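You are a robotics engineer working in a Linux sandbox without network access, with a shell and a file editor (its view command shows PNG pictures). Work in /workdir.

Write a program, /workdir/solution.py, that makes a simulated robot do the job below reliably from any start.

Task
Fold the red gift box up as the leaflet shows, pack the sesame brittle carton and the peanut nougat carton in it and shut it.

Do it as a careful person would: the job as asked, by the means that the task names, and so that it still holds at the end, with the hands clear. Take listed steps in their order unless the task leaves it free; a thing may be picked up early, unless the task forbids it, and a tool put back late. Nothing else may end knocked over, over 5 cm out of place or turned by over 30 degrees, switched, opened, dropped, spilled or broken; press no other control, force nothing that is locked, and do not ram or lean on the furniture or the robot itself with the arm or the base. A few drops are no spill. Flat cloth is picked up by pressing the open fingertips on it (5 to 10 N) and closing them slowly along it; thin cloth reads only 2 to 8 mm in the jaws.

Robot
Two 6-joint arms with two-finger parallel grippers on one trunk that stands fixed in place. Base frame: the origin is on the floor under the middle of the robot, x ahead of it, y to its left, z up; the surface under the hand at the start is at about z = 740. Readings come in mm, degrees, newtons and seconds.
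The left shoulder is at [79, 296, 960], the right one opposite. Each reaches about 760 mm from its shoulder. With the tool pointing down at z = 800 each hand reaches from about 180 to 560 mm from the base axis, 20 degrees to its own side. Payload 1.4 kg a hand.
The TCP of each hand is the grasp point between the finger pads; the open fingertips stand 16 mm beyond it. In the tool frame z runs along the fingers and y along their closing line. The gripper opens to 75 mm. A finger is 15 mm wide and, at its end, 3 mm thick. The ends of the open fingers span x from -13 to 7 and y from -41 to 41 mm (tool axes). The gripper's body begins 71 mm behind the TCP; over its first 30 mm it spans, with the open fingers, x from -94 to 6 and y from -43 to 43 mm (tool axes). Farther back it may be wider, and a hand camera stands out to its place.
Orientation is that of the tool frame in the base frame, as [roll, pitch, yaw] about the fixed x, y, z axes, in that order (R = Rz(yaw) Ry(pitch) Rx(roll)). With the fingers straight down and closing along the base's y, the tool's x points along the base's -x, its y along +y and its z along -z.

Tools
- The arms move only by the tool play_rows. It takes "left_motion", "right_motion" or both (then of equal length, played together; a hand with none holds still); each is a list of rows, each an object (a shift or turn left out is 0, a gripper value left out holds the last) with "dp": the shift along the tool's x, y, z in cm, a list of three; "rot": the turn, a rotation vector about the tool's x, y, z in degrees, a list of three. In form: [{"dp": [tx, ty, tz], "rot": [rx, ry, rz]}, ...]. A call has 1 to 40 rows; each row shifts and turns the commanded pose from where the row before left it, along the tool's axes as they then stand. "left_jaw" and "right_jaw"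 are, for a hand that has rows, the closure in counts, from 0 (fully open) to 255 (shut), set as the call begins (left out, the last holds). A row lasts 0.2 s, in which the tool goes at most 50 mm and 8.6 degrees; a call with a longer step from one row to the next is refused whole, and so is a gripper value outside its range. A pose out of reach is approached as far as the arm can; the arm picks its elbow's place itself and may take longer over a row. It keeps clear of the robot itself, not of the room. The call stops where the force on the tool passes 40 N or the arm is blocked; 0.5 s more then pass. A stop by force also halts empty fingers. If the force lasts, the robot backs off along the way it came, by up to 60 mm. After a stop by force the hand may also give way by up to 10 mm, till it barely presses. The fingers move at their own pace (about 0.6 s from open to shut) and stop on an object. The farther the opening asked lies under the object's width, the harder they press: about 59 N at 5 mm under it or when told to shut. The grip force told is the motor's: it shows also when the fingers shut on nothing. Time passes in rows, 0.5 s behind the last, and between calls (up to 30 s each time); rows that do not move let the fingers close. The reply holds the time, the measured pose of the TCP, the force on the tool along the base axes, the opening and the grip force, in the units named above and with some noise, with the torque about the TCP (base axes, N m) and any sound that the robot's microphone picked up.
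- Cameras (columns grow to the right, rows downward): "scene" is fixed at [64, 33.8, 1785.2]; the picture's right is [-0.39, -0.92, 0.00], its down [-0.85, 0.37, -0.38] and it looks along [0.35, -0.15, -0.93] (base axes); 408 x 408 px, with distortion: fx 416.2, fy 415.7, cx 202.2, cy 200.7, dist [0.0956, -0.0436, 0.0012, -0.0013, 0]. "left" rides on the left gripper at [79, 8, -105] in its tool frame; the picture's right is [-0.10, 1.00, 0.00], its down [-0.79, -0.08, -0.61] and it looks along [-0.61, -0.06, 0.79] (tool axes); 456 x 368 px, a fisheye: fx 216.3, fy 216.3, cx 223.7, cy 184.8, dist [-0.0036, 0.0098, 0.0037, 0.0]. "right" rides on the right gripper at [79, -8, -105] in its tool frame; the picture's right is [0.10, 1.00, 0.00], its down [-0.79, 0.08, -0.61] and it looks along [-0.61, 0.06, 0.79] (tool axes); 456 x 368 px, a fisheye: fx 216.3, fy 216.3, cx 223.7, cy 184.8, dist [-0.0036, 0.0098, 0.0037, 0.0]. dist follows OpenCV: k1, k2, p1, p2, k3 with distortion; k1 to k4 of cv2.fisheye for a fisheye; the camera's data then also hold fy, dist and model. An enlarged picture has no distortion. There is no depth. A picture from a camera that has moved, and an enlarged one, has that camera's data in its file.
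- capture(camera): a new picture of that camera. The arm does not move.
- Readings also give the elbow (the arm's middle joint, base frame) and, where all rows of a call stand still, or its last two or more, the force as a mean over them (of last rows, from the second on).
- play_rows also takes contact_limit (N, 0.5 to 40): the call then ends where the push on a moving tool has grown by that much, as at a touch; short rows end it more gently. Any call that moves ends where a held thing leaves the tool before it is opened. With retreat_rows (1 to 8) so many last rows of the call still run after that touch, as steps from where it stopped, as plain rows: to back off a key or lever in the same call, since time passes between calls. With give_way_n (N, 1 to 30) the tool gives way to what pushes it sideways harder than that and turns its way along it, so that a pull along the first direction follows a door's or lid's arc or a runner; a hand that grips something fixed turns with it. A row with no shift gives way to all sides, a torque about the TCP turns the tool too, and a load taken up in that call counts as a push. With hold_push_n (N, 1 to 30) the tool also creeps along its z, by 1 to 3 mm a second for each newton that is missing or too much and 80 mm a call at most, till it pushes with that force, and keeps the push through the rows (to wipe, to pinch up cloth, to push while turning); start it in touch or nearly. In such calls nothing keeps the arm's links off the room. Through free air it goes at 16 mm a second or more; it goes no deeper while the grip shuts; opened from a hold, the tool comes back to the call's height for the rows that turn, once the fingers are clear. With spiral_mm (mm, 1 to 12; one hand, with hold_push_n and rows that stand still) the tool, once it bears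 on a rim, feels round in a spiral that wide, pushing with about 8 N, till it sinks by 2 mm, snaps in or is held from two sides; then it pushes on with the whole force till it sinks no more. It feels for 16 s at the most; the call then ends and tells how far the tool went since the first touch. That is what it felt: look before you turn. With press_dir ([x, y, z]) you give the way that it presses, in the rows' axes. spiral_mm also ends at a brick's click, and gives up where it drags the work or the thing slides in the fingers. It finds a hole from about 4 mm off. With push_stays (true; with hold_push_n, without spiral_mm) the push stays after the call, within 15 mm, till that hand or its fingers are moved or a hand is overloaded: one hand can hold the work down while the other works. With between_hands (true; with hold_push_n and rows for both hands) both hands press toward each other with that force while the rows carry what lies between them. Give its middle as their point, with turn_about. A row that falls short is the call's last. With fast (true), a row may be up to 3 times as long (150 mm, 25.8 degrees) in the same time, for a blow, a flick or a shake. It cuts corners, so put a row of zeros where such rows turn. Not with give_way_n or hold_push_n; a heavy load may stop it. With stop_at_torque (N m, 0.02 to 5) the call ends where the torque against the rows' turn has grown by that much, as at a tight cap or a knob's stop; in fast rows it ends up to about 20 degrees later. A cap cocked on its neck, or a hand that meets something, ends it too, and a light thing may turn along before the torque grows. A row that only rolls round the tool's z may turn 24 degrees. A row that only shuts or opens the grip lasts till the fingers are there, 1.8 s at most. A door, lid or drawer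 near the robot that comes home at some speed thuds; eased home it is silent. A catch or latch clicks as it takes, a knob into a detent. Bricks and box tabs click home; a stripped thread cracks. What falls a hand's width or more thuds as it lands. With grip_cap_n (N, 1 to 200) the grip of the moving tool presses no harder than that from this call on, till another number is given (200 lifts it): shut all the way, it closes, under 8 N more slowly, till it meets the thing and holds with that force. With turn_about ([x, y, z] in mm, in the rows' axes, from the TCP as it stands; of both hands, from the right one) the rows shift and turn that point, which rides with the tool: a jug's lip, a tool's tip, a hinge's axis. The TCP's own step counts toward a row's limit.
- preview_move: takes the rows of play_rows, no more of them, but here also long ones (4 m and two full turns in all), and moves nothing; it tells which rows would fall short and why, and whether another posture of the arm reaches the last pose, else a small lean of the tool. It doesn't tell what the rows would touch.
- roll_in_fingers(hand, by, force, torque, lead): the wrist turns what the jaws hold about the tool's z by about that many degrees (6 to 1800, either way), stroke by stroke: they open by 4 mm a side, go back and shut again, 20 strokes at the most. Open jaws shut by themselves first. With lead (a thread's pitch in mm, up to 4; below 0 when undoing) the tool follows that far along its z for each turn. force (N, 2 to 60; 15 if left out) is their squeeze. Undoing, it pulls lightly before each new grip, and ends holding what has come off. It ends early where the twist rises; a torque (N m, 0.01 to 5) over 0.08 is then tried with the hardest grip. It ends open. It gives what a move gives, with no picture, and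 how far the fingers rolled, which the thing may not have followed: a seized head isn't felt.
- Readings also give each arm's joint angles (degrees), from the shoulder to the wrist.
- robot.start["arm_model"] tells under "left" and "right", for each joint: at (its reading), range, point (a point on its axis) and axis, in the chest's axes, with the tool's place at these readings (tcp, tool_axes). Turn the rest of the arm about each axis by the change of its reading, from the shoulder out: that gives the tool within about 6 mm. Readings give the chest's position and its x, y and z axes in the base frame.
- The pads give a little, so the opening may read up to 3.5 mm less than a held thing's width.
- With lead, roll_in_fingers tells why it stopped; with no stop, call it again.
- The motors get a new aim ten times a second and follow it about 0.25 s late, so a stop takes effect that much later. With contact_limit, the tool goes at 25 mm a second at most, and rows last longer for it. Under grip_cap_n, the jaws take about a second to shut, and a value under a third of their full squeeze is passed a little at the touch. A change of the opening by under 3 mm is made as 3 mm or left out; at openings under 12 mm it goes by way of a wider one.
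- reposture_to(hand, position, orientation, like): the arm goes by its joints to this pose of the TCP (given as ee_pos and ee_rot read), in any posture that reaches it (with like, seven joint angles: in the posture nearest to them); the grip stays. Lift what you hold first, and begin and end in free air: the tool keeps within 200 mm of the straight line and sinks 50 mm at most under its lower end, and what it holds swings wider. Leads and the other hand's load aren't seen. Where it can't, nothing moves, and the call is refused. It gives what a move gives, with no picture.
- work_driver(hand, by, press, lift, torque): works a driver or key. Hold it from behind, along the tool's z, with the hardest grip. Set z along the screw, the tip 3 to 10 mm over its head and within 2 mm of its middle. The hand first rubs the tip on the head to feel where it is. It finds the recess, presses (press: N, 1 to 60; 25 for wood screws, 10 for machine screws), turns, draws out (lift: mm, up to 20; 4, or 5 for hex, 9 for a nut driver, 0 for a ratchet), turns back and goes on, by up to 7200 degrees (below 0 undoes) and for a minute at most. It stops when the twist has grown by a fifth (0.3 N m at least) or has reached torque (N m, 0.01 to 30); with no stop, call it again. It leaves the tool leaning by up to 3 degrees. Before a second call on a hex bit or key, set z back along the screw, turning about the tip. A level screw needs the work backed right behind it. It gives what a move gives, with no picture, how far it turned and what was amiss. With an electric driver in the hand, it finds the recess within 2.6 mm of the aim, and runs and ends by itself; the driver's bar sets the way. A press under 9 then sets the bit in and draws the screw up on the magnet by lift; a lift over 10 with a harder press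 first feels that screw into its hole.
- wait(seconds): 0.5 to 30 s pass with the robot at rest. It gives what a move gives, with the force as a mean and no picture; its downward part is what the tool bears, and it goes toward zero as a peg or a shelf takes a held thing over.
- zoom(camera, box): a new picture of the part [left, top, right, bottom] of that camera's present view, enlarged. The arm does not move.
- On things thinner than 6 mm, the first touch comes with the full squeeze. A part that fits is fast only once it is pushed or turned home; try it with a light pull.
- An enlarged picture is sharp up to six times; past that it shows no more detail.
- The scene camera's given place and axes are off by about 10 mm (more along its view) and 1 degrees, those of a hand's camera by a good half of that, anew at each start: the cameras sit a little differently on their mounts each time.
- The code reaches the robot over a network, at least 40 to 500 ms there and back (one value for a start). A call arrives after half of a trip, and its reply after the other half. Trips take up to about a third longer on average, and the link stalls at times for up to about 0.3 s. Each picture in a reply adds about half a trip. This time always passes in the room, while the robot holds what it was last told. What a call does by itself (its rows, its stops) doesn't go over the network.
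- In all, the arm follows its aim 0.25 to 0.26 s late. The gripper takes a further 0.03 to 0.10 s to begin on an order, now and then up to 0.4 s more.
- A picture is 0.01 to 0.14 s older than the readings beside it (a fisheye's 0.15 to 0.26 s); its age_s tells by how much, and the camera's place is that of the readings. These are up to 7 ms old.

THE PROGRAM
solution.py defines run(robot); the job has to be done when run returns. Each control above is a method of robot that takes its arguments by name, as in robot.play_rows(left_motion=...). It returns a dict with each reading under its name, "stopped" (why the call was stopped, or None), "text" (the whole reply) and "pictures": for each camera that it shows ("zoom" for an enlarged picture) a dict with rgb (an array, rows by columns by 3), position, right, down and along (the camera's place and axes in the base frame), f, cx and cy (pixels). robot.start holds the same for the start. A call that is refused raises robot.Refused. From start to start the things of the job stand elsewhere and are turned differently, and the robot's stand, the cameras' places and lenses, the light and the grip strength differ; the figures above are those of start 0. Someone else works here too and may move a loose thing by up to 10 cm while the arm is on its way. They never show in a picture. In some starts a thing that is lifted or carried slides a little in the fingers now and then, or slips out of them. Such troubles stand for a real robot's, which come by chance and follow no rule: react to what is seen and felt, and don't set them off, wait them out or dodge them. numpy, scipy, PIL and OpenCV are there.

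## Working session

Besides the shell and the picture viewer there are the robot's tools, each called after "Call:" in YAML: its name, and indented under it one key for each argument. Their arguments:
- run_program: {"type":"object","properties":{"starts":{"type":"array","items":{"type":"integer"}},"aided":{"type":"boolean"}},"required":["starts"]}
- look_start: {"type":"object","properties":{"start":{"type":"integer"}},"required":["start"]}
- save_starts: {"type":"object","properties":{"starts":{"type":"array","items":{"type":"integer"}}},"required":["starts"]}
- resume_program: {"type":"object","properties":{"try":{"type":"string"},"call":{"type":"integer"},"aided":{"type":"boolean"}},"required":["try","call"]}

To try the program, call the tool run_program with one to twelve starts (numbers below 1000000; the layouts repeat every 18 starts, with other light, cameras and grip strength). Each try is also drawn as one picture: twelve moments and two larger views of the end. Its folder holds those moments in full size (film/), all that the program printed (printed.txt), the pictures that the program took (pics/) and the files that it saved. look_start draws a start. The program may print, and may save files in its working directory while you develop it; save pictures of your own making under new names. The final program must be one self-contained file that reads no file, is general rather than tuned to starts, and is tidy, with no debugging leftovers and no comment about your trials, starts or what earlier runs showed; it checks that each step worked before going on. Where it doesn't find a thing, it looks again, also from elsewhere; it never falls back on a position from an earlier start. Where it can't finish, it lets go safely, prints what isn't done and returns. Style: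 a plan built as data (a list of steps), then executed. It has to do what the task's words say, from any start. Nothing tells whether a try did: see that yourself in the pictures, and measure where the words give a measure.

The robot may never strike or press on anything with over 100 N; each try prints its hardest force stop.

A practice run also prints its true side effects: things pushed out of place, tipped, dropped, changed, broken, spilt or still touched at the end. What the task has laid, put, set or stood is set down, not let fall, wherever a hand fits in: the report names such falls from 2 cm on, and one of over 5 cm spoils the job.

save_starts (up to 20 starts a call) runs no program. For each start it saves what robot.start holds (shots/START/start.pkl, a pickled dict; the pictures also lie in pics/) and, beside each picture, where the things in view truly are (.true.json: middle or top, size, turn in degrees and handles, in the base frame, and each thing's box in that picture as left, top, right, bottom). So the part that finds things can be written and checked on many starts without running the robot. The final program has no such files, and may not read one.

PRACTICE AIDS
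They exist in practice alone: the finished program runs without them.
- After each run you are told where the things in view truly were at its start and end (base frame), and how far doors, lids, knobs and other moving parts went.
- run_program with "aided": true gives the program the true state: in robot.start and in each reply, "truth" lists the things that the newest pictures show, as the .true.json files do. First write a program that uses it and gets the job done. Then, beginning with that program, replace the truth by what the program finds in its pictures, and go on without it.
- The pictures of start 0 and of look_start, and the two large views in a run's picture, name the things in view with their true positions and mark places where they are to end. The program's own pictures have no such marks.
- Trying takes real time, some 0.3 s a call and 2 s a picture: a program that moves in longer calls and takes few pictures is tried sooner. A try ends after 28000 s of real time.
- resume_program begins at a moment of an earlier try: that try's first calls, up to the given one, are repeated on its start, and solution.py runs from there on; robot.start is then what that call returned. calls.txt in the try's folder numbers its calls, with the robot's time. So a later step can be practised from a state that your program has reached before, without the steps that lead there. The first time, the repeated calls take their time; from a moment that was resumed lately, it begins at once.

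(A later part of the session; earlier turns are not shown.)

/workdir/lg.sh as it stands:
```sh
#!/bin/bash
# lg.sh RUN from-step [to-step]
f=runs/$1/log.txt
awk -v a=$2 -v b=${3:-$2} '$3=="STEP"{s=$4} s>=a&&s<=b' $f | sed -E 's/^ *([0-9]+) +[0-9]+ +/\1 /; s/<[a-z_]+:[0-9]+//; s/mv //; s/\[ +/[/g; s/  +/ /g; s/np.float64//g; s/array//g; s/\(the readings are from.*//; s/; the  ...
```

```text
truly, at the start (base frame, mm): red gift box middle [332.0, -115.0, 741.0], turned -51.0 degrees; sesame brittle carton middle [278.0, 189.0, 749.0], turned 70.0 degrees; red gift box inside top [335.0, -113.0, 742.0], turned -51.0 degrees; peanut nougat carton middle [383.0, 208.0, 749.0], turned 114.0 degrees; purple flat plug middle [391.0, 472.0, 745.0], turned -90.0 degrees; purple lead middle [272.0, 450.0, 742.0]; purple round plug middle [392.0, 428.0, 746.0], turned -90.0 degrees; red gift box front wall middle [269.0, -167.0, 741.0], turned to 0.0 degrees (shut 90.0, open 0.0); red gift box left outer wall middle [265.0, -32.0, 741.0], turned to -0.0 degrees (shut 90.0, open 0.0); red gift box back wall middle [396.0, -63.0, 741.0], turned to -0.0 degrees (shut 90.0, open 0.0); red gift box left front ear middle [207.0, -89.0, 741.0], turned to -0.0 degrees (shut 90.0, open 0.0); red gift box left wall top middle [245.0, -7.0, 741.0], turned to 0.0 degrees (shut 90.0, open 0.0); red gift box left back ear middle [333.0, 13.0, 741.0], turned to 0.0 degrees (shut 90.0, open 0.0); red gift box right outer wall middle [400.0, -199.0, 741.0], turned to -0.0 degrees (shut 90.0, open 0.0); red gift box right front ear middle [332.0, -243.0, 741.0], turned to -0.0 degrees (shut 90.0, open 0.0); red gift box right back ear middle [458.0, -142.0, 741.0], turned to 0.0 degrees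 (shut 90.0, open 0.0)
truly, at the end (base frame, mm): red gift box middle [355.0, -3.0, 741.0], turned -89.0 degrees; red gift box right wall top middle [357.0, -79.0, 799.0], turned to 87.5 degrees (shut 90.0, open 0.0); red gift box left wall top middle [354.0, 73.0, 799.0], turned to 87.9 degrees (shut 90.0, open 0.0); red gift box right outer wall middle [357.0, -82.0, 770.0], turned to 89.5 degrees (shut 90.0, open 0.0); red gift box right inner wall middle [357.0, -76.0, 771.0], turned to 91.7 degrees (shut 90.0, open 0.0); red gift box left outer wall middle [354.0, 75.0, 770.0], turned to 89.5 degrees (shut 90.0, open 0.0); red gift box left lid wing middle [353.0, 67.0, 775.0], turned to 89.0 degrees (shut 90.0, open 0.0); red gift box left inner wall middle [354.0, 70.0, 771.0], turned to 91.4 degrees (shut 90.0, open 0.0); red gift box left back ear middle [383.0, 74.0, 768.0], turned to 89.5 degrees (shut 90.0, open 0.0); red gift box lid middle [355.0, -3.0, 797.0], turned to 90.9 degrees (shut 90.0, open 0.0); red gift box front wall middle [301.0, -4.0, 770.0], turned to 89.1 degrees (shut 90.0, open 0.0); red gift box back wall middle [408.0, -2.0, 770.0], turned to 91.3 degrees (shut 90.0, open 0.0); green round plug middle [392.0, 318.0, 746.0], turned -90.0 degrees; green lead middle [272.0, 340.0, 742.0]; purple lead middle [272.0, 450.0, 742.0]; price ticket middle [286.0, -540.0, 768.0], turned -90.0 degrees
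truly, parts that move: red gift box front wall turns from 90 (shut) to 0 (open) degrees: 0 at the start, 0 to 145.2 on the way, 89.1 at the end; red gift box left outer wall turns from 90 (shut) to 0 (open) degrees: -0 at the start, -0.5 to 90.5 on the way, 89.5 at the end; red gift box back wall turns from 90 (shut) to 0 (open) degrees: -0 at the start, -0.2 to 92.1 on the way, 91.3 at the end; red gift box left front ear turns from 90 (shut) to 0 (open) degrees: -0 at the start, -8.5 to 160.8 on the way, 89.5 at the end; red gift box left wall top turns from 90 (shut) to 0 (open) degrees: 0 at the start, -0.6 to 103.4 on the way, 87.9 at the end; red gift box left back ear turns from 90 (shut) to 0 (open) degrees: 0 at the start, -27.5 to 159 on the way, 89.5 at the end; red gift box right outer wall turns from 90 (shut) to 0 (open) degrees: -0 at the start, -2 to 90.5 on the way, 89.5 at the end; red gift box right front ear turns from 90 (shut) to 0 (open) degrees: -0 at the start, -8.5 to 162 on the way, 89.5 at the end
OK step 19 t=1207 real=1625

start 123456: the program ran to its end; ended at 1054 s after 542 calls; force stops 0; side effects: none; picture: runs/080_start123456/film.png
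truly, at the start (base frame, mm): red gift box middle [405.0, -19.0, 741.0], turned -76.0 degrees; sesame brittle carton middle [329.0, 228.0, 749.0], turned -170.0 degrees; red gift box inside top [409.0, -18.0, 742.0], turned -76.0 degrees; peanut nougat carton middle [376.0, 350.0, 749.0], turned -132.0 degrees; price ticket middle [386.0, -440.0, 768.0], turned -90.0 degrees; ticket rest middle [385.0, -440.0, 749.0], turned -90.0 degrees; purple lead middle [372.0, 550.0, 742.0]; catch cup middle [335.0, -548.0, 757.0], turned -82.0 degrees; wheel housing middle [465.0, -540.0, 783.0], turned -96.0 degrees; green lead middle [372.0, 440.0, 742.0]; purple flat plug middle [491.0, 572.0, 745.0], turned -90.0 degrees; purple round plug middle [492.0, 528.0, 746.0], turned -90.0 degrees; green flat plug middle [491.0, 462.0, 745.0], turned -90.0 degrees; red gift box right inner wall middle [446.0, -184.0, 741.0], turned to 0.0 degrees (shut 90.0, open 0.0); green round plug middle [492.0, 418.0, 746.0], turned -90.0 degrees; red gift box right front ear middle [351.0, -135.0, 741.0], turned to -0.0 degrees (shut 90.0, open 0.0)
truly, at the end (base frame, mm): red gift box middle [385.0, 39.0, 741.0], turned -82.0 degrees; red gift box right wall top middle [396.0, -37.0, 799.0], turned to 87.6 degrees (shut 90.0, open 0.0); red gift box left wall top middle [375.0, 115.0, 799.0], turned to 88.3 degrees (shut 90.0, open 0.0); red gift box right outer wall middle [396.0, -39.0, 770.0], turned to 89.5 degrees (shut 90.0, open 0.0); red gift box right lid wing middle [394.0, -31.0, 775.0], turned to 89.0 degrees (shut 90.0, open 0.0); red gift box left outer wall middle [374.0, 117.0, 770.0], turned to 89.5 degrees (shut 90.0, open 0.0); red gift box right inner wall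 middle [395.0, -34.0, 771.0], turned to 91.7 degrees (shut 90.0, open 0.0); red gift box left inner wall middle [375.0, 112.0, 771.0], turned to 91.0 degrees (shut 90.0, open 0.0); red gift box right back ear middle [425.0, -32.0, 768.0], turned to 89.5 degrees (shut 90.0, open 0.0); red gift box lid middle [385.0, 39.0, 797.0], turned to 90.9 degrees (shut 90.0, open 0.0); red gift box front wall middle [332.0, 32.0, 770.0], turned to 89.1 degrees (shut 90.0, open 0.0); red gift box back wall middle [438.0, 46.0, 770.0], turned to 91.3 degrees (shut 90.0, open 0.0); green lead middle [372.0, 440.0, 742.0]; green round plug middle [492.0, 418.0, 746.0], turned -90.0 degrees; ticket rest middle [385.0, -440.0, 749.0], turned -90.0 degrees; green flat plug middle [491.0, 462.0, 745.0], turned -90.0 degrees
truly, parts that move: red gift box right inner wall turns from 90 (shut) to 0 (open) degrees: 0 at the start, 0 to 105.3 on the way, 91.7 at the end; red gift box right front ear turns from 90 (shut) to 0 (open) degrees: -0 at the start, -9.1 to 160.5 on the way, 89.5 at the end; red gift box left inner wall turns from 90 (shut) to 0 (open) degrees: 0 at the start, -0.1 to 110.6 on the way, 91 at the end; red gift box left wall top turns from 90 (shut) to 0 (open) degrees: 0 at the start, -0.4 to 103 on the way, 88.3 at the end; red gift box left outer wall turns from 90 (shut) to 0 (open) degrees: -0 at the start, -2.7 to 90.5 on the way, 89.5 at the end; red gift box right wall top turns from 90 (shut) to 0 (open) degrees: 0 at the start, -0.2 to 103.5 on the way, 87.6 at the end; red gift box right outer wall turns from 90 (shut) to 0 (open) degrees: -0 at the start, -2.4 to 90.5 on the way, 89.5 at the end; red gift box left front ear turns from 90 (shut) to 0 (open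) degrees: -0 at the start, -9.1 to 162.4 on the way, 89.5 at the end
OK step 19 t=1053 real=1499

start 654321: the program ran to its end; ended at 1029 s after 568 calls; force stops 0; side effects: none; picture: runs/080_start654321/film.png
truly, at the start (base frame, mm): red gift box middle [336.0, -95.0, 741.0], turned -116.0 degrees; sesame brittle carton middle [476.0, 72.0, 750.0], turned -6.0 degrees; red gift box inside top [339.0, -97.0, 742.0], turned -116.0 degrees; peanut nougat carton middle [455.0, 179.0, 749.0], turned 102.0 degrees; red gift box right back ear middle [365.0, -220.0, 741.0], turned to 0.0 degrees (shut 90.0, open 0.0); purple flat plug middle [391.0, 522.0, 745.0], turned -90.0 degrees; purple round plug middle [392.0, 478.0, 746.0], turned -90.0 degrees; red gift box right outer wall middle [289.0, -192.0, 741.0], turned to -0.0 degrees (shut 90.0, open 0.0); purple lead middle [272.0, 500.0, 742.0]; red gift box right wall top middle [275.0, -220.0, 741.0], turned to -0.0 degrees (shut 90.0, open 0.0); red gift box back wall middle [410.0, -132.0, 741.0], turned to 0.0 degrees (shut 90.0, open 0.0); red gift box right inner wall middle [261.0, -248.0, 741.0], turned to -0.0 degrees (shut 90.0, open 0.0); green flat plug middle [391.0, 412.0, 745.0], turned -90.0 degrees; red gift box right lid wing middle [444.0, -250.0, 741.0], turned to 0.0 degrees (shut 90.0, open 0.0); red gift box right front ear middle [219.0, -149.0, 741.0], turned to -0.0 degrees (shut 90.0, open 0.0); green lead middle [272.0, 390.0, 742.0]
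truly, at the end (base frame, mm): red gift box middle [391.0, 37.0, 741.0], turned -79.0 degrees; red gift box right wall top middle [405.0, -38.0, 799.0], turned to 88.1 degrees (shut 90.0, open 0.0); red gift box left wall top middle [377.0, 112.0, 799.0], turned to 88.0 degrees (shut 90.0, open 0.0); red gift box right outer wall middle [406.0, -40.0, 770.0], turned to 89.5 degrees (shut 90.0, open 0.0); red gift box right lid wing middle [404.0, -32.0, 775.0], turned to 89.0 degrees (shut 90.0, open 0.0); red gift box left outer wall middle [377.0, 114.0, 770.0], turned to 89.5 degrees (shut 90.0, open 0.0); red gift box right inner wall middle [405.0, -35.0, 771.0], turned to 91.1 degrees (shut 90.0, open 0.0); red gift box left inner wall middle [378.0, 109.0, 771.0], turned to 91.3 degrees (shut 90.0, open 0.0); red gift box right back ear middle [434.0, -32.0, 768.0], turned to 89.5 degrees (shut 90.0, open 0.0); red gift box lid middle [391.0, 37.0, 797.0], turned to 90.9 degrees (shut 90.0, open 0.0); red gift box front wall middle [338.0, 27.0, 770.0], turned to 89.1 degrees (shut 90.0, open 0.0); red gift box back wall middle [443.0, 47.0, 770.0], turned to 91.3 degrees (shut 90.0, open 0.0); green lead middle [272.0, 390.0, 742.0]; green flat plug middle [391.0, 412.0, 745.0], turned -90.0 degrees; gift box leaflet middle [682.0, 2.0, 873.0], turned -81.0 degrees; purple lead middle [272.0, 500.0, 742.0]
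truly, parts that move: red gift box right back ear turns from 90 (shut) to 0 (open) degrees: 0 at the start, -27.6 to 160.5 on the way, 89.5 at the end; red gift box right outer wall turns from 90 (shut) to 0 (open) degrees: -0 at the start, -2.1 to 90.5 on the way, 89.5 at the end; red gift box right wall top turns from 90 (shut) to 0 (open) degrees: -0 at the start, -0.3 to 103.4 on the way, 88.1 at the end; red gift box back wall turns from 90 (shut) to 0 (open) degrees: 0 at the start, -0.5 to 91.5 on the way, 91.3 at the end; red gift box right inner wall turns from 90 (shut) to 0 (open) degrees: -0 at the start, -0.2 to 109.6 on the way, 91.1 at the end; red gift box right lid wing turns from 90 (shut) to 0 (open) degrees: 0 at the start, 0 to 107.6 on the way, 89 at the end; red gift box right front ear turns from 90 (shut) to 0 (open) degrees: -0 at the start, -7.7 to 159.8 on the way, 89.5 at the end; red gift box front wall turns from 90 (shut) to 0 (open) degrees: -0 at the start, -0 to 144.8 on the way, 89.1 at the end
OK step 19 t=1029 real=1391

start 777777: the program ran to its end; ended at 1290 s after 592 calls; force stops 0; side effects: none; picture: runs/080_start777777/film.png
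truly, at the start (base frame, mm): red gift box middle [343.0, -192.0, 741.0], turned -88.0 degrees; sesame brittle carton middle [295.0, 74.0, 749.0], turned -57.0 degrees; red gift box inside top [347.0, -192.0, 742.0], turned -88.0 degrees; peanut nougat carton middle [427.0, 17.0, 749.0], turned 129.0 degrees; purple flat plug middle [441.0, 372.0, 745.0], turned -90.0 degrees; purple lead middle [322.0, 350.0, 742.0]; purple round plug middle [442.0, 328.0, 746.0], turned -90.0 degrees; green flat plug middle [441.0, 262.0, 745.0], turned -90.0 degrees; red gift box front wall middle [261.0, -195.0, 741.0], turned to 0.0 degrees (shut 90.0, open 0.0); red gift box right outer wall middle [347.0, -300.0, 741.0], turned to -0.0 degrees (shut 90.0, open 0.0); red gift box right front ear middle [266.0, -295.0, 741.0], turned to -0.0 degrees (shut 90.0, open 0.0); green lead middle [322.0, 240.0, 742.0]; red gift box right wall top middle [348.0, -331.0, 741.0], turned to 0.0 degrees (shut 90.0, open 0.0); red gift box back wall middle [426.0, -189.0, 741.0], turned to -0.0 degrees (shut 90.0, open 0.0); red gift box right back ear middle [428.0, -288.0, 741.0], turned to 0.0 degrees (shut 90.0, open 0.0); red gift box right inner wall middle [350.0, -362.0, 741.0], turned to 0.0 degrees (shut 90.0, open 0.0)
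truly, at the end (base frame, mm): sesame brittle carton middle [419.0, 41.0, 751.0], turned -85.0 degrees; peanut nougat carton middle [367.0, 39.0, 751.0], turned 98.0 degrees; red gift box right wall top middle [397.0, -38.0, 799.0], turned to 88.4 degrees (shut 90.0, open 0.0); red gift box left wall top middle [380.0, 114.0, 799.0], turned to 88.1 degrees (shut 90.0, open 0.0); red gift box right outer wall middle [397.0, -40.0, 770.0], turned to 89.5 degrees (shut 90.0, open 0.0); red gift box left outer wall middle [380.0, 116.0, 770.0], turned to 89.5 degrees (shut 90.0, open 0.0); red gift box right inner wall middle [397.0, -35.0, 771.0], turned to 90.9 degrees (shut 90.0, open 0.0); red gift box left inner wall middle [380.0, 111.0, 771.0], turned to 91.1 degrees (shut 90.0, open 0.0); green lead middle [322.0, 240.0, 742.0]; red gift box lid middle [388.0, 38.0, 798.0], turned to 89.7 degrees (shut 90.0, open 0.0); green round plug middle [442.0, 218.0, 746.0], turned -90.0 degrees; red gift box front wall middle [335.0, 32.0, 770.0], turned to 89.1 degrees (shut 90.0, open 0.0); green flat plug middle [441.0, 262.0, 745.0], turned -90.0 degrees; purple lead middle [322.0, 350.0, 742.0]; purple round plug middle [442.0, 328.0, 746.0], turned -90.0 degrees; purple flat plug middle [441.0, 372.0, 745.0], turned -90.0 degrees
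truly, parts that move: red gift box front wall turns from 90 (shut) to 0 (open) degrees: 0 at the start, 0 to 145.3 on the way, 89.1 at the end; red gift box right outer wall turns from 90 (shut) to 0 (open) degrees: -0 at the start, -2.7 to 90.5 on the way, 89.5 at the end; red gift box right front ear turns from 90 (shut) to 0 (open) degrees: -0 at the start, -8.8 to 160.1 on the way, 89.5 at the end; red gift box right wall top turns from 90 (shut) to 0 (open) degrees: 0 at the start, -0.5 to 103.2 on the way, 88.4 at the end; red gift box back wall turns from 90 (shut) to 0 (open) degrees: -0 at the start, -0.4 to 92 on the way, 91.3 at the end; red gift box right back ear turns from 90 (shut) to 0 (open) degrees: 0 at the start, -56.3 to 166.4 on the way, 89.5 at the end; red gift box right inner wall turns from 90 (shut) to 0 (open) degrees: 0 at the start, 0 to 110 on the way, 90.9 at the end; red gift box left outer wall turns from 90 (shut) to 0 (open) degrees: -0 at the start, -3.2 to 90.5 on the way, 89.5 at the end
OK step 19 t=1289 real=1629
```

```bash
cd /workdir; W=200 ./lg.sh 080_start400019 12 13 | grep -n "press_tabs\|look\|STEP" | head -40; W=170 ./lg.sh 080_start400019 17 19 | head -72
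```

```text
1:367 STEP 12 roll the left inner wall in
5:371 look lock_side_wall:1829 l 0.91 [356.5 -8. 270.1] (359 -7 -90 tilt 1) back=76/76 lid=-21 lo=46/45 lt=2/6 li=6/1 lfe=83/86 lbe=85 ro=46/44 rt=-2/6* ri=6/1 rfe=83/86 rbe=87/84 rw=22/22
13:380 look straighten_back_wall:1788 l 0.95 [356.2 -7.2 270.4] (358 -6 -90 tilt 1) lid=-21 lo=46 lt=-0/6* li=7/1* lfe=82/86 lbe=85 ro=46/44 rt=-2/6* ri=6/1 rfe=83/85 rw=22/22
22:389 press_tabs_home:1795 l[-76 -20 20] d[1 -2 -5] F[4 1 1] o5.5 g58 
23:390 press_tabs_home:1801 l[-76 -20 15] d[2 -2 -2] F[2 0 3] o6.2 g10 
24:391 press_tabs_home:1801 l[-76 -20 15] d[2 -2 -4] F[2 1 9] o6.2 g10 
25:392 press_tabs_home:1801 l[-76 -20 15] d[2 -3 -5] F[0 0 12] o6.2 g11 
26:393 press_tabs_home:1801 l[-76 -20 15] d[2 -3 -6] F[1 -1 16] o6.2 g10 ['heard: click, click']
27:394 press_tabs_home:1809 l[-76 -20 9] d[3 -1 1] F[1 -1 5] o6.2 g11 
28:395 press_tabs_home:1810 l[-76 -20 9] d[2 -2 0] F[0 0 2] o24.2 
34:405 look lr 0.83 [357.7 -10.5 269.8] (360 -9 -90) lid=-18 ro=46/44 rt=-1/6* ri=7/1* rfe=81/86 rw=22/22
35:405 STEP 13 roll the right inner wall in
39:409 look lock_side_wall:1829 r 0.76 [351.9 -14.4 269.4] (356 -10 -90) lid=-19 ro=46 rt=-2/6* ri=9/1* rfe=81/86 rbe=86 rw=22/22
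40:409 look lock_side_wall:1829 r 0.88 [354.1 -10.6 269.9] (356 -10 -90) lid=-19 ro=43 rt=19/6* ri=-9/1* rfe=80/86* rw=22/22
49:418 press_tabs_home:1795 r[76 -20 20] d[0 -2 -3] F[-2 1 -2] o5.5 g57 
50:419 press_tabs_home:1801 r[76 -20 17] d[0 -2 0] F[0 -2 2] o6.2 g10 
51:420 press_tabs_home:1801 r[76 -20 17] d[1 -3 -2] F[0 -2 10] o6.2 g10 
52:421 press_tabs_home:1801 r[76 -20 17] d[0 -3 -4] F[0 -1 15] o6.3 g10 ['heard: click, click']
53:422 press_tabs_home:1809 r[76 -20 14] d[0 -1 1] F[0 -2 4] o6.3 g10 
54:423 press_tabs_home:1810 r[76 -20 14] d[0 -1 2] F[-1 0 0] o24.4 
60:433 look lr 0.93 [355.1 -12.1 269.4] (356 -11 -91) lid=-19 rw=20/18
509 STEP 17 fold the tuck
510 pinch_front_wall:1586 l[-46 -54 100] d[-1 -3 -2] F[-3 -2 0] o39.9 
511 pinch_front_wall:1587 l[-46 -54 37] d[-2 -2 -1] F[-1 1 2] o39.9 
512 pinch:1576 l[-46 -54 37] d[-2 -2 -2] F[-1 0 1] o1.5 g59 
513 look fold_tuck:1889 r 0.82 [354.8 -2.3 271.2] (357 -2 -89) lid=-12 lw=57/54 rw=60/56
514 fold_tuck:1891 r[42 84 188] d[1 -4 -2] F[2 -3 -1] o29.7 
515 pinch:1576 r[42 84 188] d[0 -3 -1] F[1 -3 -1] o1.1 g58 
516 fold_tuck:1893 r[42 117 122] d[-1 2 0] F[-2 0 4] o1.1 g58 
518 fold_tuck:1897 r[42 33 175] d[0 0 1] F[-2 2 0] o1.1 g58 
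519 fold_tuck:1898 r[42 33 175] d[1 -1 1] F[-1 1 -1] o30.1 
520 fold_tuck:1899 r[152 3 175] d[-1 0 5] F[-2 2 -1] o30.1 
521 free_front_wall:1591 l[-46 -54 37] d[-1 1 0] F[1 2 -1] o39.5 
522 free_front_wall:1592 l[-46 -54 105] d[-1 1 1] F[0 0 -2] o39.5 
523 watch:1238 l[-150 -40 150] d[0 1 2] F[0 2 1] o74.5 
525 watch:1238 l[-150 -40 150] d[-1 -3 -4] F[0 -1 -1] o74.5 r[150 -40 150] d[0 -2 -2] F[1 -2 0] o75.0 
529 look lr 0.89 [355.4 -4.5 271. ] (356 -3 -89) lid=-9 tuck=69 lw=57/54 rw=45/49
529 STEP 18 lead the wings into the box
530 enter_wings:1909 l[-84 59 129] d[0 -1 -1] F[0 4 0] o50.5 r[84 59 129] d[0 -1 0] F[0 2 0] o50.0 
531 enter_wings:1912 l[-54 -3 79] d[0 -2 1] F[0 2 0] o50.0 r[54 -3 79] d[-1 -4 2] F[0 2 1] o50.0 
532 enter_wings:1913 l[-66 -3 79] d[2 2 3] F[1 2 0] o50.0 r[66 -3 79] d[-2 2 3] F[-1 1 0] o50.0 
533 enter_wings:1914 l[-154 10 100] d[-1 1 1] F[2 3 -2] o49.8 r[154 10 100] d[1 -1 1] F[-1 1 0] o50.0 
534 watch:1238 l[-150 -40 150] d[1 2 2] F[-1 2 0] o74.9 r[150 -40 150] d[-1 -1 1] F[0 1 0] o75.0 
538 look lr 0.85 [349.1 -1.5 271.5] (350 -1 -89) lid=37 tuck=70/72
539 shove:1606 l[-104 0 23] d[-2 -3 -1] F[-1 0 2] o59.9 r[104 0 23] d[0 -2 -1] F[1 -2 2] o60.1 
540 shove:1607 l[-84 0 23] d[0 -1 1] F[-7 0 0] o59.9 r[84 0 23] d[-1 0 1] F[6 0 1] o60.1 
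541 shove:1608 l[-122 24 23] d[3 0 3] F[-4 1 -1] o60.1 r[44 48 23] d[-1 0 2] F[6 -2 1] o60.1 
542 shove:1609 l[-162 19 93] d[1 0 0] F[1 -1 -2] o59.9 r[83 53 93] d[1 -1 0] F[0 -2 -2] o60.1 
543 watch:1238 l[-150 -40 150] d[0 2 3] F[0 2 0] o74.9 r[150 -40 150] d[-2 0 1] F[0 2 0] o75.0 
547 look lr 0.85 [381.1 37.5 279.2] (383 38 -81) lid=32 tuck=70/71 lw=86/83 rw=76/83*
547 STEP 19 shut the lid
548 make_way:1195 l[-270 -39 190] d[-2 0 -3] F[-1 0 0] o74.9 
549 shut_lid:1926 r[21 18 160] d[-2 -1 0] F[4 -5 -1] o54.0 
550 shut_lid:1927 r[21 -31 103] d[-2 19 14] F[-1 3 4] o53.6 
551 grip:1921 r[21 -28 101] d[-3 15 11] F[-1 2 2] o48.7 
552 grip:1921 r[21 -26 99] d[-3 12 10] F[-2 4 3] o44.1 
553 grip:1921 r[21 -23 98] d[-4 10 10] F[-1 3 2] o39.8 
554 grip:1921 r[21 -21 97] d[-3 7 8] F[1 1 2] o35.1 
555 grip:1921 r[21 -18 97] d[-3 6 7] F[-1 1 2] o30.4 
556 grip:1921 r[21 -15 97] d[-4 5 7] F[-1 1 0] o25.9 
557 grip:1921 r[21 -20 87] d[-5 15 18] F[1 2 6] o24.6 g4 
558 grip:1921 r[21 -22 76] d[-1 5 7] F[-1 1 4] o24.2 
559 grip:1921 r[21 -27 76] d[-2 7 6] F[-1 2 1] o33.6 g2 
560 shut_lid:1933 r[21 -27 76] d[-2 5 4] F[-2 3 0] o41.9 g2 
561 shut_lid:1934 r[11 -34 87] d[-1 10 5] F[2 -2 2] o40.3 
562 shut_lid:1935 r[11 -39 61] d[-1 14 17] F[0 2 12] o40.3 
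563 shut_lid:1936 r[11 -39 111] d[5 1 -3] F[0 1 -4] o40.3 
564 watch:1238 l[-150 -40 150] d[0 0 2] F[0 -1 -1] o74.9 r[150 -40 150] d[0 0 2] F[0 2 0] o75.0 
568 look lr 0.93 [310.4 28.9 279.5] (313 30 -81) lid=14/13 tuck=95/92 lw=86/61* rt=89/97* ri=89/83* rw=77/61*
569 shove:1606 l[-104 0 23] d[-1 -2 -2] F[0 0 3] o59.9 r[104 0 23] d[-1 -3 -1] F[1 0 2] o60.1 
570 shove:1607 l[-84 0 23] d[-7 0 -1] F[-11 -2 4] o59.9 r[84 0 23] d[8 1 -2] F[10 -1 1] o60.1 
571 shove:1608 l[-46 56 23] d[-5 1 -1] F[-8 -2 0] o60.1 r[119 28 23] d[6 0 -1] F[7 -1 -1] o60.1 
572 shove:1609 l[-86 63 93] d[-1 -1 -1] F[0 0 -2] o59.9 r[158 22 93] d[0 0 -1] F[0 1 -1] o60.1 
573 watch:1238 l[-150 -40 150] d[2 1 2] F[0 2 0] o74.9 r[150 -40 150] d[-1 -1 1] F[0 3 0] o75.0 
577 look arrange:1528 lr 0.92 [359.9 -0.5 269.5] (361 0 -91) lid=15 tuck=95/92 lw=58/62 rt=89/97* ri=89/83* rw=76/62*
577 !! again shut the lid
578 make_way:1195 l[-260 -62 190] d[0 0 -3] F[1 0 -2] o74.9 
579 shut_lid:1926 r[21 43 160] d[-2 -1 1] F[4 -6 -2] o44.9 
580 shut_lid:1927 r[21 -26 93] d[-4 25 17] F[-1 3 5] o44.5 
581 grip:1921 r[21 -28 101] d[-2 8 3] F[-1 3 1] o48.6 
582 grip:1921 r[21 -26 99] d[-2 4 3] F[-2 2 1] o44.2 
583 grip:1921 r[21 -23 98] d[-2 2 2] F[-3 2 0] o39.6 
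584 grip:1921 r[21 -21 97] d[-2 -1 0] F[1 0 -1] o35.3 
585 grip:1921 r[21 -18 97] d[-1 -2 -2] F[-2 1 0] o30.5 
586 grip:1921 r[21 -15 97] d[-1 -4 -3] F[-1 0 1] o25.8 
587 grip:1921 r[21 -20 87] d[-3 8 8] F[1 2 6] o25.8 g3 
588 grip:1921 r[21 -22 76] d[-4 12 17] F[1 1 6] o25.8 g4 
589 grip:1921 r[21 -27 76] d[-4 12 13] F[0 3 3] o32.1 g4 
590 shut_lid:1933 r[21 -27 76] d[-1 1 3] F[0 2 0] o41.7 
591 shut_lid:1934 r[11 -34 87] d[7 2 -2] F[3 -2 1] o41.7 
592 shut_lid:1935 r[11 -39 61] d[7 15 21] F[2 2 16] o41.9 
593 shut_lid:1936 r[11 -39 111] d[5 1 -4] F[0 -1 -3] o41.9 
594 watch:1238 l[-150 -40 150] d[-1 0 3] F[0 2 0] o74.9 r[150 -40 150] d[0 1 0] F[-1 2 0] o74.8 
```

```bash
cd /workdir && W=330 ./lg.sh 080_start800044 0 1 | grep -v "watch:\|learn_arms\|take:\|carry\|set_down" | head -30;  W=400 ./lg.sh 080_start800044 3 | head -24; grep -m2 -o "out of reach.*" runs/080_start800044/log.txt; grep -m1 -B3 -A3 "reach" runs/080_start800044/calls.txt | cut -c1-400
```

```text
0 STEP 0 find the blank and the cartons
19 make_way:1195 r[194 -135 190] d[0 -1 -3] F[-1 1 0] o74.9 
28 make_way:1195 l[-294 202 190] d[0 -2 -2] F[-1 -3 -3] o74.9 
45 carton find_carton:1303 sesame 14 (([450.5, 134.4, 91.6]), (18.0)) ([457.0, 134.0, 750.0], -90.0, 1)
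45 carton find_carton:1303 peanut 14 (([355.1, 183.9, 94.2]), (18.0)) ([363.0, 185.0, 749.0], -85.0, 0)
50 look lr 0.96 [298.6 -95.2 304.7] (307 -94 -55) 
50 table 132.0 552.0
50 STEP 1 learn how the arms stand
51 make_way:1195 r[136 -93 190] d[-1 0 -3] F[0 0 0] o74.9 
67 carton find_carton:1303 peanut 1 (([348.4, 297. , -179.8]), (18.0)) ([354.0, 299.0, 749.0], 1.0, 0)
68 park:1487 l[-267 186 150] d[0 0 0] F[2 2 -1] o74.9 
73 look park:1489 lr 0.96 [298.2 -94.5 304.7] (307 -94 -55) 
74 make_way:1195 r[137 -93 190] d[0 0 -2] F[-1 -2 0] o74.9 
90 carton find_carton:1303 sesame 1 (([492.1, 250.3, 179.9]), (18.0)) ([500.0, 252.0, 749.0], 0.0, 0)
91 park:1487 l[-266 186 150] d[1 0 0] F[2 3 1] o74.9 
96 look park:1489 lr 0.99 [298.1 -95.2 305. ] (306 -95 -55) 
97 drag:1561 l[-85 23 48] d[-1 -1 -1] F[1 0 2] o0.0 g37 r[84 -25 48] d[-1 -1 -1] F[1 0 1] o0.0 g41 
99 look drag:1563 lr 1.00 [298.2 -96.5 304.9] (306 -95 -55) 
100 drag:1566 l[-86 23 12] d[-2 -1 -2] F[-1 -1 2] o0.0 g37 r[83 -24 12] d[-1 -1 -1] F[0 -1 2] o0.0 g41 
101 drag:1567 l[-86 23 3] d[-3 -1 1] F[0 1 8] o0.0 g37 r[83 -24 3] d[-1 -2 1] F[2 -2 10] o0.0 g41 
102 drag:1568 l[-54 69 3] d[-3 -2 1] F[-2 -1 7] o0.0 g38 r[49 -73 3] d[3 4 2] F[3 0 6] o0.0 g41 
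103 drag:1569 l[-54 69 103] d[-2 1 -2] F[0 0 -3] o0.0 g37 r[49 -73 103] d[2 -1 0] F[-1 2 -2] o0.0 g41 
108 look arrange:1528 lr 1.00 [301. -98.7 284. ] (310 -98 -76) 
109 drag:1561 l[-88 -1 48] d[-1 -2 -2] F[0 0 2] o0.0 g39 r[87 -2 48] d[-1 -1 -1] F[0 0 1] o0.0 g36 
111 look drag:1563 lr 0.97 [301.8 -98.5 284.2] (310 -98 -76) 
112 drag:1566 l[-88 -1 12] d[-1 -2 -2] F[-1 -1 2] o0.0 g38 r[87 -3 12] d[-1 -1 -1] F[-1 -1 2] o0.0 g36 
113 drag:1567 l[-88 -1 3] d[-1 -3 1] F[0 1 9] o0.0 g38 r[87 -3 3] d[0 -1 2] F[1 -2 9] o0.0 g36 
114 drag:1568 l[-79 34 3] d[2 1 1] F[-1 -2 4] o0.0 g38 r[76 -47 3] d[2 0 2] F[3 3 4] o0.0 g36 
115 drag:1569 l[-79 34 103] d[-1 0 -1] F[0 -1 -2] o0.0 g38 r[76 -47 103] d[1 -2 0] F[-1 -1 -2] o0.0 g36 
120 look arrange:1528 lr 1.00 [299. -102.7 260.8] (308 -102 -99) 
190 STEP 3 lift the front wall
191 make_way:1195 l[-225 -173 190] d[0 0 -2] F[3 -2 -1] o74.5 
192 prise:1661 r[-29 -82 51] d[2 -1 -1] F[3 1 1] o74.9 
193 look check_unmoved:1276 r 1.00 [299.9 -23.9 232.4] (308 -24 -128) rw=10
194 prise:1664 r[-29 -82 9] d[1 -1 -1] F[-3 0 0] o74.9 
195 prise:1666 r[-30 -81 2] d[3 -2 -1] F[2 1 8] o74.9 
196 prise:1668 r[-30 -81 2] d[2 -3 -1] F[1 -1 9] o59.3 
197 prise:1670 r[-27 -83 2] d[0 0 -1] F[-1 1 10] o59.3 ["right hand out of reach, approached as far as the arm can: row 2 (row 2: the arm would meet the robot's body; short by 5.0 mm and 0.0 degrees)"]
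199 !! lift the front wall: a move fell short (out of reach)
200 withdraw:1333 r[-27 -85 1] d[-1 0 1] F[-1 1 0] o69.0 
201 withdraw:1334 r[-17 -86 50] d[3 1 -2] F[-3 -1 -2] o69.0 
202 withdraw:1335 r[-17 -86 160] d[2 0 -1] F[0 -1 -1] o69.0 
203 watch:1238 l[-118 -101 150] d[1 0 1] F[0 2 0] o74.5 r[153 29 150] d[-1 1 3] F[-2 0 0] o74.9 
207 look find_box:1286 lr 1.00 [299.8 -23.7 232.2] (309 -24 -128) rw=10/11
207 !! again lift the front wall
208 make_way:1195 l[-224 -174 190] d[0 -1 -3] F[1 2 0] o74.5 
209 prise:1661 r[-29 -82 51] d[1 -1 -1] F[3 0 0] o74.9 
210 look check_unmoved:1276 r 1.00 [301. -23.6 232.3] (309 -24 -128) rw=10
211 prise:1664 r[-29 -82 9] d[1 -1 -1] F[-1 0 2] o74.9 
212 prise:1666 r[-30 -81 2] d[2 -2 0] F[-1 -1 10] o74.9 
213 prise:1668 r[-30 -81 2] d[2 -2 -1] F[2 -1 10] o59.3 g2 
214 prise:1670 r[-28 -83 2] d[0 0 -1] F[-1 0 12] o59.3 g2 ["right hand out of reach, approached as far as the arm can: row 3 (row 3: the arm would meet the robot's body; short by 4.0 mm and 1.0 degrees)"]
216 !! lift the front wall: a move fell short (out of reach)
217 withdraw:1333 r[-28 -84 1] d[-2 0 2] F[-2 0 0] o69.4 
out of reach, approached as far as the arm can: row 2 (row 2: the arm would meet the robot's body; short by 5.0 mm and 0.0 degrees)"]
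out of reach)
```

```bash
cd /workdir && for r in runs/078_* runs/079_* runs/080_*; do s=$(basename $r); l=$(W=150 ./lg.sh $s 18 | grep " look " | sed -E 's/.*\) //' | tr '\n' '|'); f=$(W=150 ./lg.sh $s 19 | grep "shut_lid" | sed -n 2p | sed -E 's/.* d\[/d[/'); [ -n "$l" ] && echo "$s $l $f"; done; sed -n 1,45p src/b_blank.py
```

```text
078_start11 lid=41 tuck=69/71 rw=91/87| d[1 0 -1] F[2 -3 -1] o53.9 
078_start18 lid=41 tuck=71/74| d[-2 -2 1] F[4 -4 -1] o53.6 
078_start21 lid=41 tuck=70/71 lw=90/87 rw=86/87| d[0 -1 -1] F[3 -3 0] o53.6 
078_start25 lid=-14 tuck=70 lw=55/53 rw=49/50|lid=39 tuck=70/73 lw=91/87 rw=92/87*| d[0 -1 -3] F[5 -5 -2] o54.0 
078_start26 lid=38 tuck=73/74| d[0 0 -1] F[0 0 -1] o51.9 
078_start28 lid=-12 tuck=70 lw=55/53 rw=49/50|lid=39 tuck=70/73| d[2 -1 -1] F[4 -4 0] o54.0 
079_start36 lid=40 tuck=69/72 lw=90/87| 
079_start37 lid=42 tuck=73/75 lw=91/87 rw=93/87*| d[0 2 3] F[-2 3 2] o52.0 
079_start38 lid=40 tuck=71/73 lw=90/87 rw=91/87| d[0 3 4] F[0 2 2] o52.8 
079_start40 lid=40 tuck=72/74 lw=92/87| d[-1 1 1] F[-2 2 1] o52.8 
079_start41 lid=40 tuck=70/72 lw=91/87 rw=90/87| d[-1 1 2] F[-2 3 1] o52.8 
079_start42 lid=-14 tuck=69 lw=57/55 rw=49/49|lid=38 tuck=71/71 rw=91/87| d[-1 1 2] F[-2 3 0] o52.7 
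079_start45 lid=-14 tuck=69 lw=57/53 rw=50/49|lid=38 tuck=70/72 lw=91/87 rw=86/86| d[-1 2 3] F[-2 2 1] o53.5 
079_start48 lid=40 tuck=70/74 rw=90/87| d[-1 2 2] F[-2 3 0] o53.0 
079_start49 lid=42 tuck=70/72 lw=91/87| d[-1 3 3] F[-2 3 0] o53.0 
079_start50 lid=42 tuck=68/71 lw=93/87* rw=93/87*| d[-1 2 3] F[-1 3 0] o53.8 
079_start51 lid=36 tuck=71/72 lw=90/86 rw=84/86| d[-1 2 3] F[-2 3 0] o52.8 
079_start53 lid=41 tuck=70/72 lw=92/87* rw=91/87| d[0 3 2] F[-2 3 1] o54.0 
080_start100003 lid=39 tuck=71/72 lw=91/87|lid=36 tuck=72/78* lw=93/86*| d[0 2 2] F[-2 4 1] o52.6 
080_start123456 lid=41 tuck=70/73|lid=39 tuck=70/79* lw=92/87* rw=91/87| d[-1 3 2] F[-1 2 1] o53.6 
080_start200007 lid=-13 tuck=69 lw=58/54 rw=50/50|lid=40 tuck=68/71 lw=90/87 rw=90/87|lid=37 tuck=69/76* lw=91/86 rw=91/86| d[-1 1 3] F[-2 3 1] o53.6 
080_start300011 lid=40 tuck=70/72 rw=91/87|lid=38 tuck=70/78* lw=90/87 rw=92/86*| d[-1 0 2] F[-2 2 0] o53.0 
080_start400019 lid=37 tuck=70/72|lid=32 tuck=70/71 lw=86/83 rw=76/83*| d[-2 19 14] F[-1 3 4] o53.6 
080_start500023 lid=42 tuck=71/73 lw=91/87|lid=40 tuck=71/79* lw=92/87* rw=92/87*| d[0 3 2] F[-4 5 2] o52.5 
080_start600029 lid=40 tuck=71/73 lw=91/87|lid=38 tuck=72/79* lw=94/87* rw=90/86| d[-1 2 3] F[-2 3 1] o52.9 
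080_start654321 lid=41 tuck=71/74 lw=91/87 rw=92/87|lid=40 tuck=72/78* lw=94/87* rw=94/87*| d[-1 2 1] F[-2 4 1] o53.0 
080_start700031 lid=-11 tuck=69 lw=59/54 rw=49/49|lid=42 tuck=70/73 lw=92/87 rw=90/87|lid=40 tuck=71/78* lw=95/87* rw=92/87*| d[-1 1 3] F[-2 5 1] o52.9 
080_start777777 lid=-13 tuck=72 lw=60/54* rw=51/50|lid=40 tuck=72/74 lw=90/87|lid=38 tuck=72/79* lw=93/87* rw=90/87| d[-1 2 1] F[-2 3 1] o53.0 
080_start900058 lid=38 tuck=70/71|lid=34 tuck=72/78* lw=86/86 rw=87/86| d[-1 2 3] F[-2 3 1] o52.5 
# ---------------------------------------------------------------- the blank

CARD = 1.6


def blank_panels():
    """name: (parent, point on its crease, axis of its crease, outline), on the flat blank."""
    def rect(x0, x1, y0, y1):
        return [(x0, y0), (x1, y0), (x1, y1), (x0, y1)]

    def mirrored(points, sx, sy=1):
        return [(sx * x, sy * y) for x, y in points]

    ear = [(76, 55.9), (121, 55.9), (124.9, 59.8), (124.9, 94), (100.4, 108.3), (76, 110)]
    wing = [(70, 113.2), (77, 114.2), (86, 118), (94.4, 124.2), (103, 133.2), (119.7, 157.5), (119.7, 194), (70, 211.8)]
    tuck = [(66, 216.4), (66, 247.5), (64.2, 255.6), (59.3, 262.8), (52.3, 267.6), (44, 269.3)]
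    inner = [(141, -51.2), (197, -48.2), (197, 48.2), (141, 51.2)]
    panels = {'floor': (None, None, None, rect(-78, 78, -53.5, 53.5)),
              'front': ('floor', (0, -53.5), (-1, 0), rect(-76, 76, -111.8, -53.5)),
              'back': ('floor', (0, 53.5), (1, 0), rect(-76, 76, 53.5, 111.6)),
              'lid': ('back', (0, 111.6), (1, 0), rect(-70.3, 70.3, 111.6, 216.4)),
              'tuck': ('lid', (0, 216.4), (1, 0), tuck + mirrored(tuck[::-1], -1))}
    for side, s in (('left', -1), ('right', 1)):
        axis = (0, -s)
        panels[side + ' outer'] = ('floor', (s * 78, 0), axis, mirrored(rect(78, 136.2, -54.3, 54.3), s))
        panels[side + ' top'] = (side + ' outer', (s * 136.2, 0), axis, mirrored(rect(136.2, 141, -51.3, 51.3), s))
        panels[side + ' inner'] = (side + ' top', (s * 141, 0), axis, mirrored(inner, s))
        panels[side + ' front ear'] = ('front', (s * 76, 0), axis, mirrored(ear, s, -1))
        panels[side + ' back ear'] = ('back', (s * 76, 0), axis, mirrored(ear, s))
        panels[side + ' wing'] = ('lid', (s * 70, 0), axis, mirrored(wing, s))
    return panels


def anticlockwise(points):
    p = np.array(points, float)
    q = np.roll(p, -1, 0)
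    return p if (p[:, 0] * q[:, 1] - p[:, 1] * q[:, 0]).sum() > 0 else p[::-1]


def within(outline, points):
    """Which points lie within a convex outline that runs anticlockwise."""
    side = np.roll(outline, -1, 0) - outline
    out = np.c_[side[:, 1], -side[:, 0]]
    return (points @ out.T - (outline * out).sum(1)).max(1) <= 0
```

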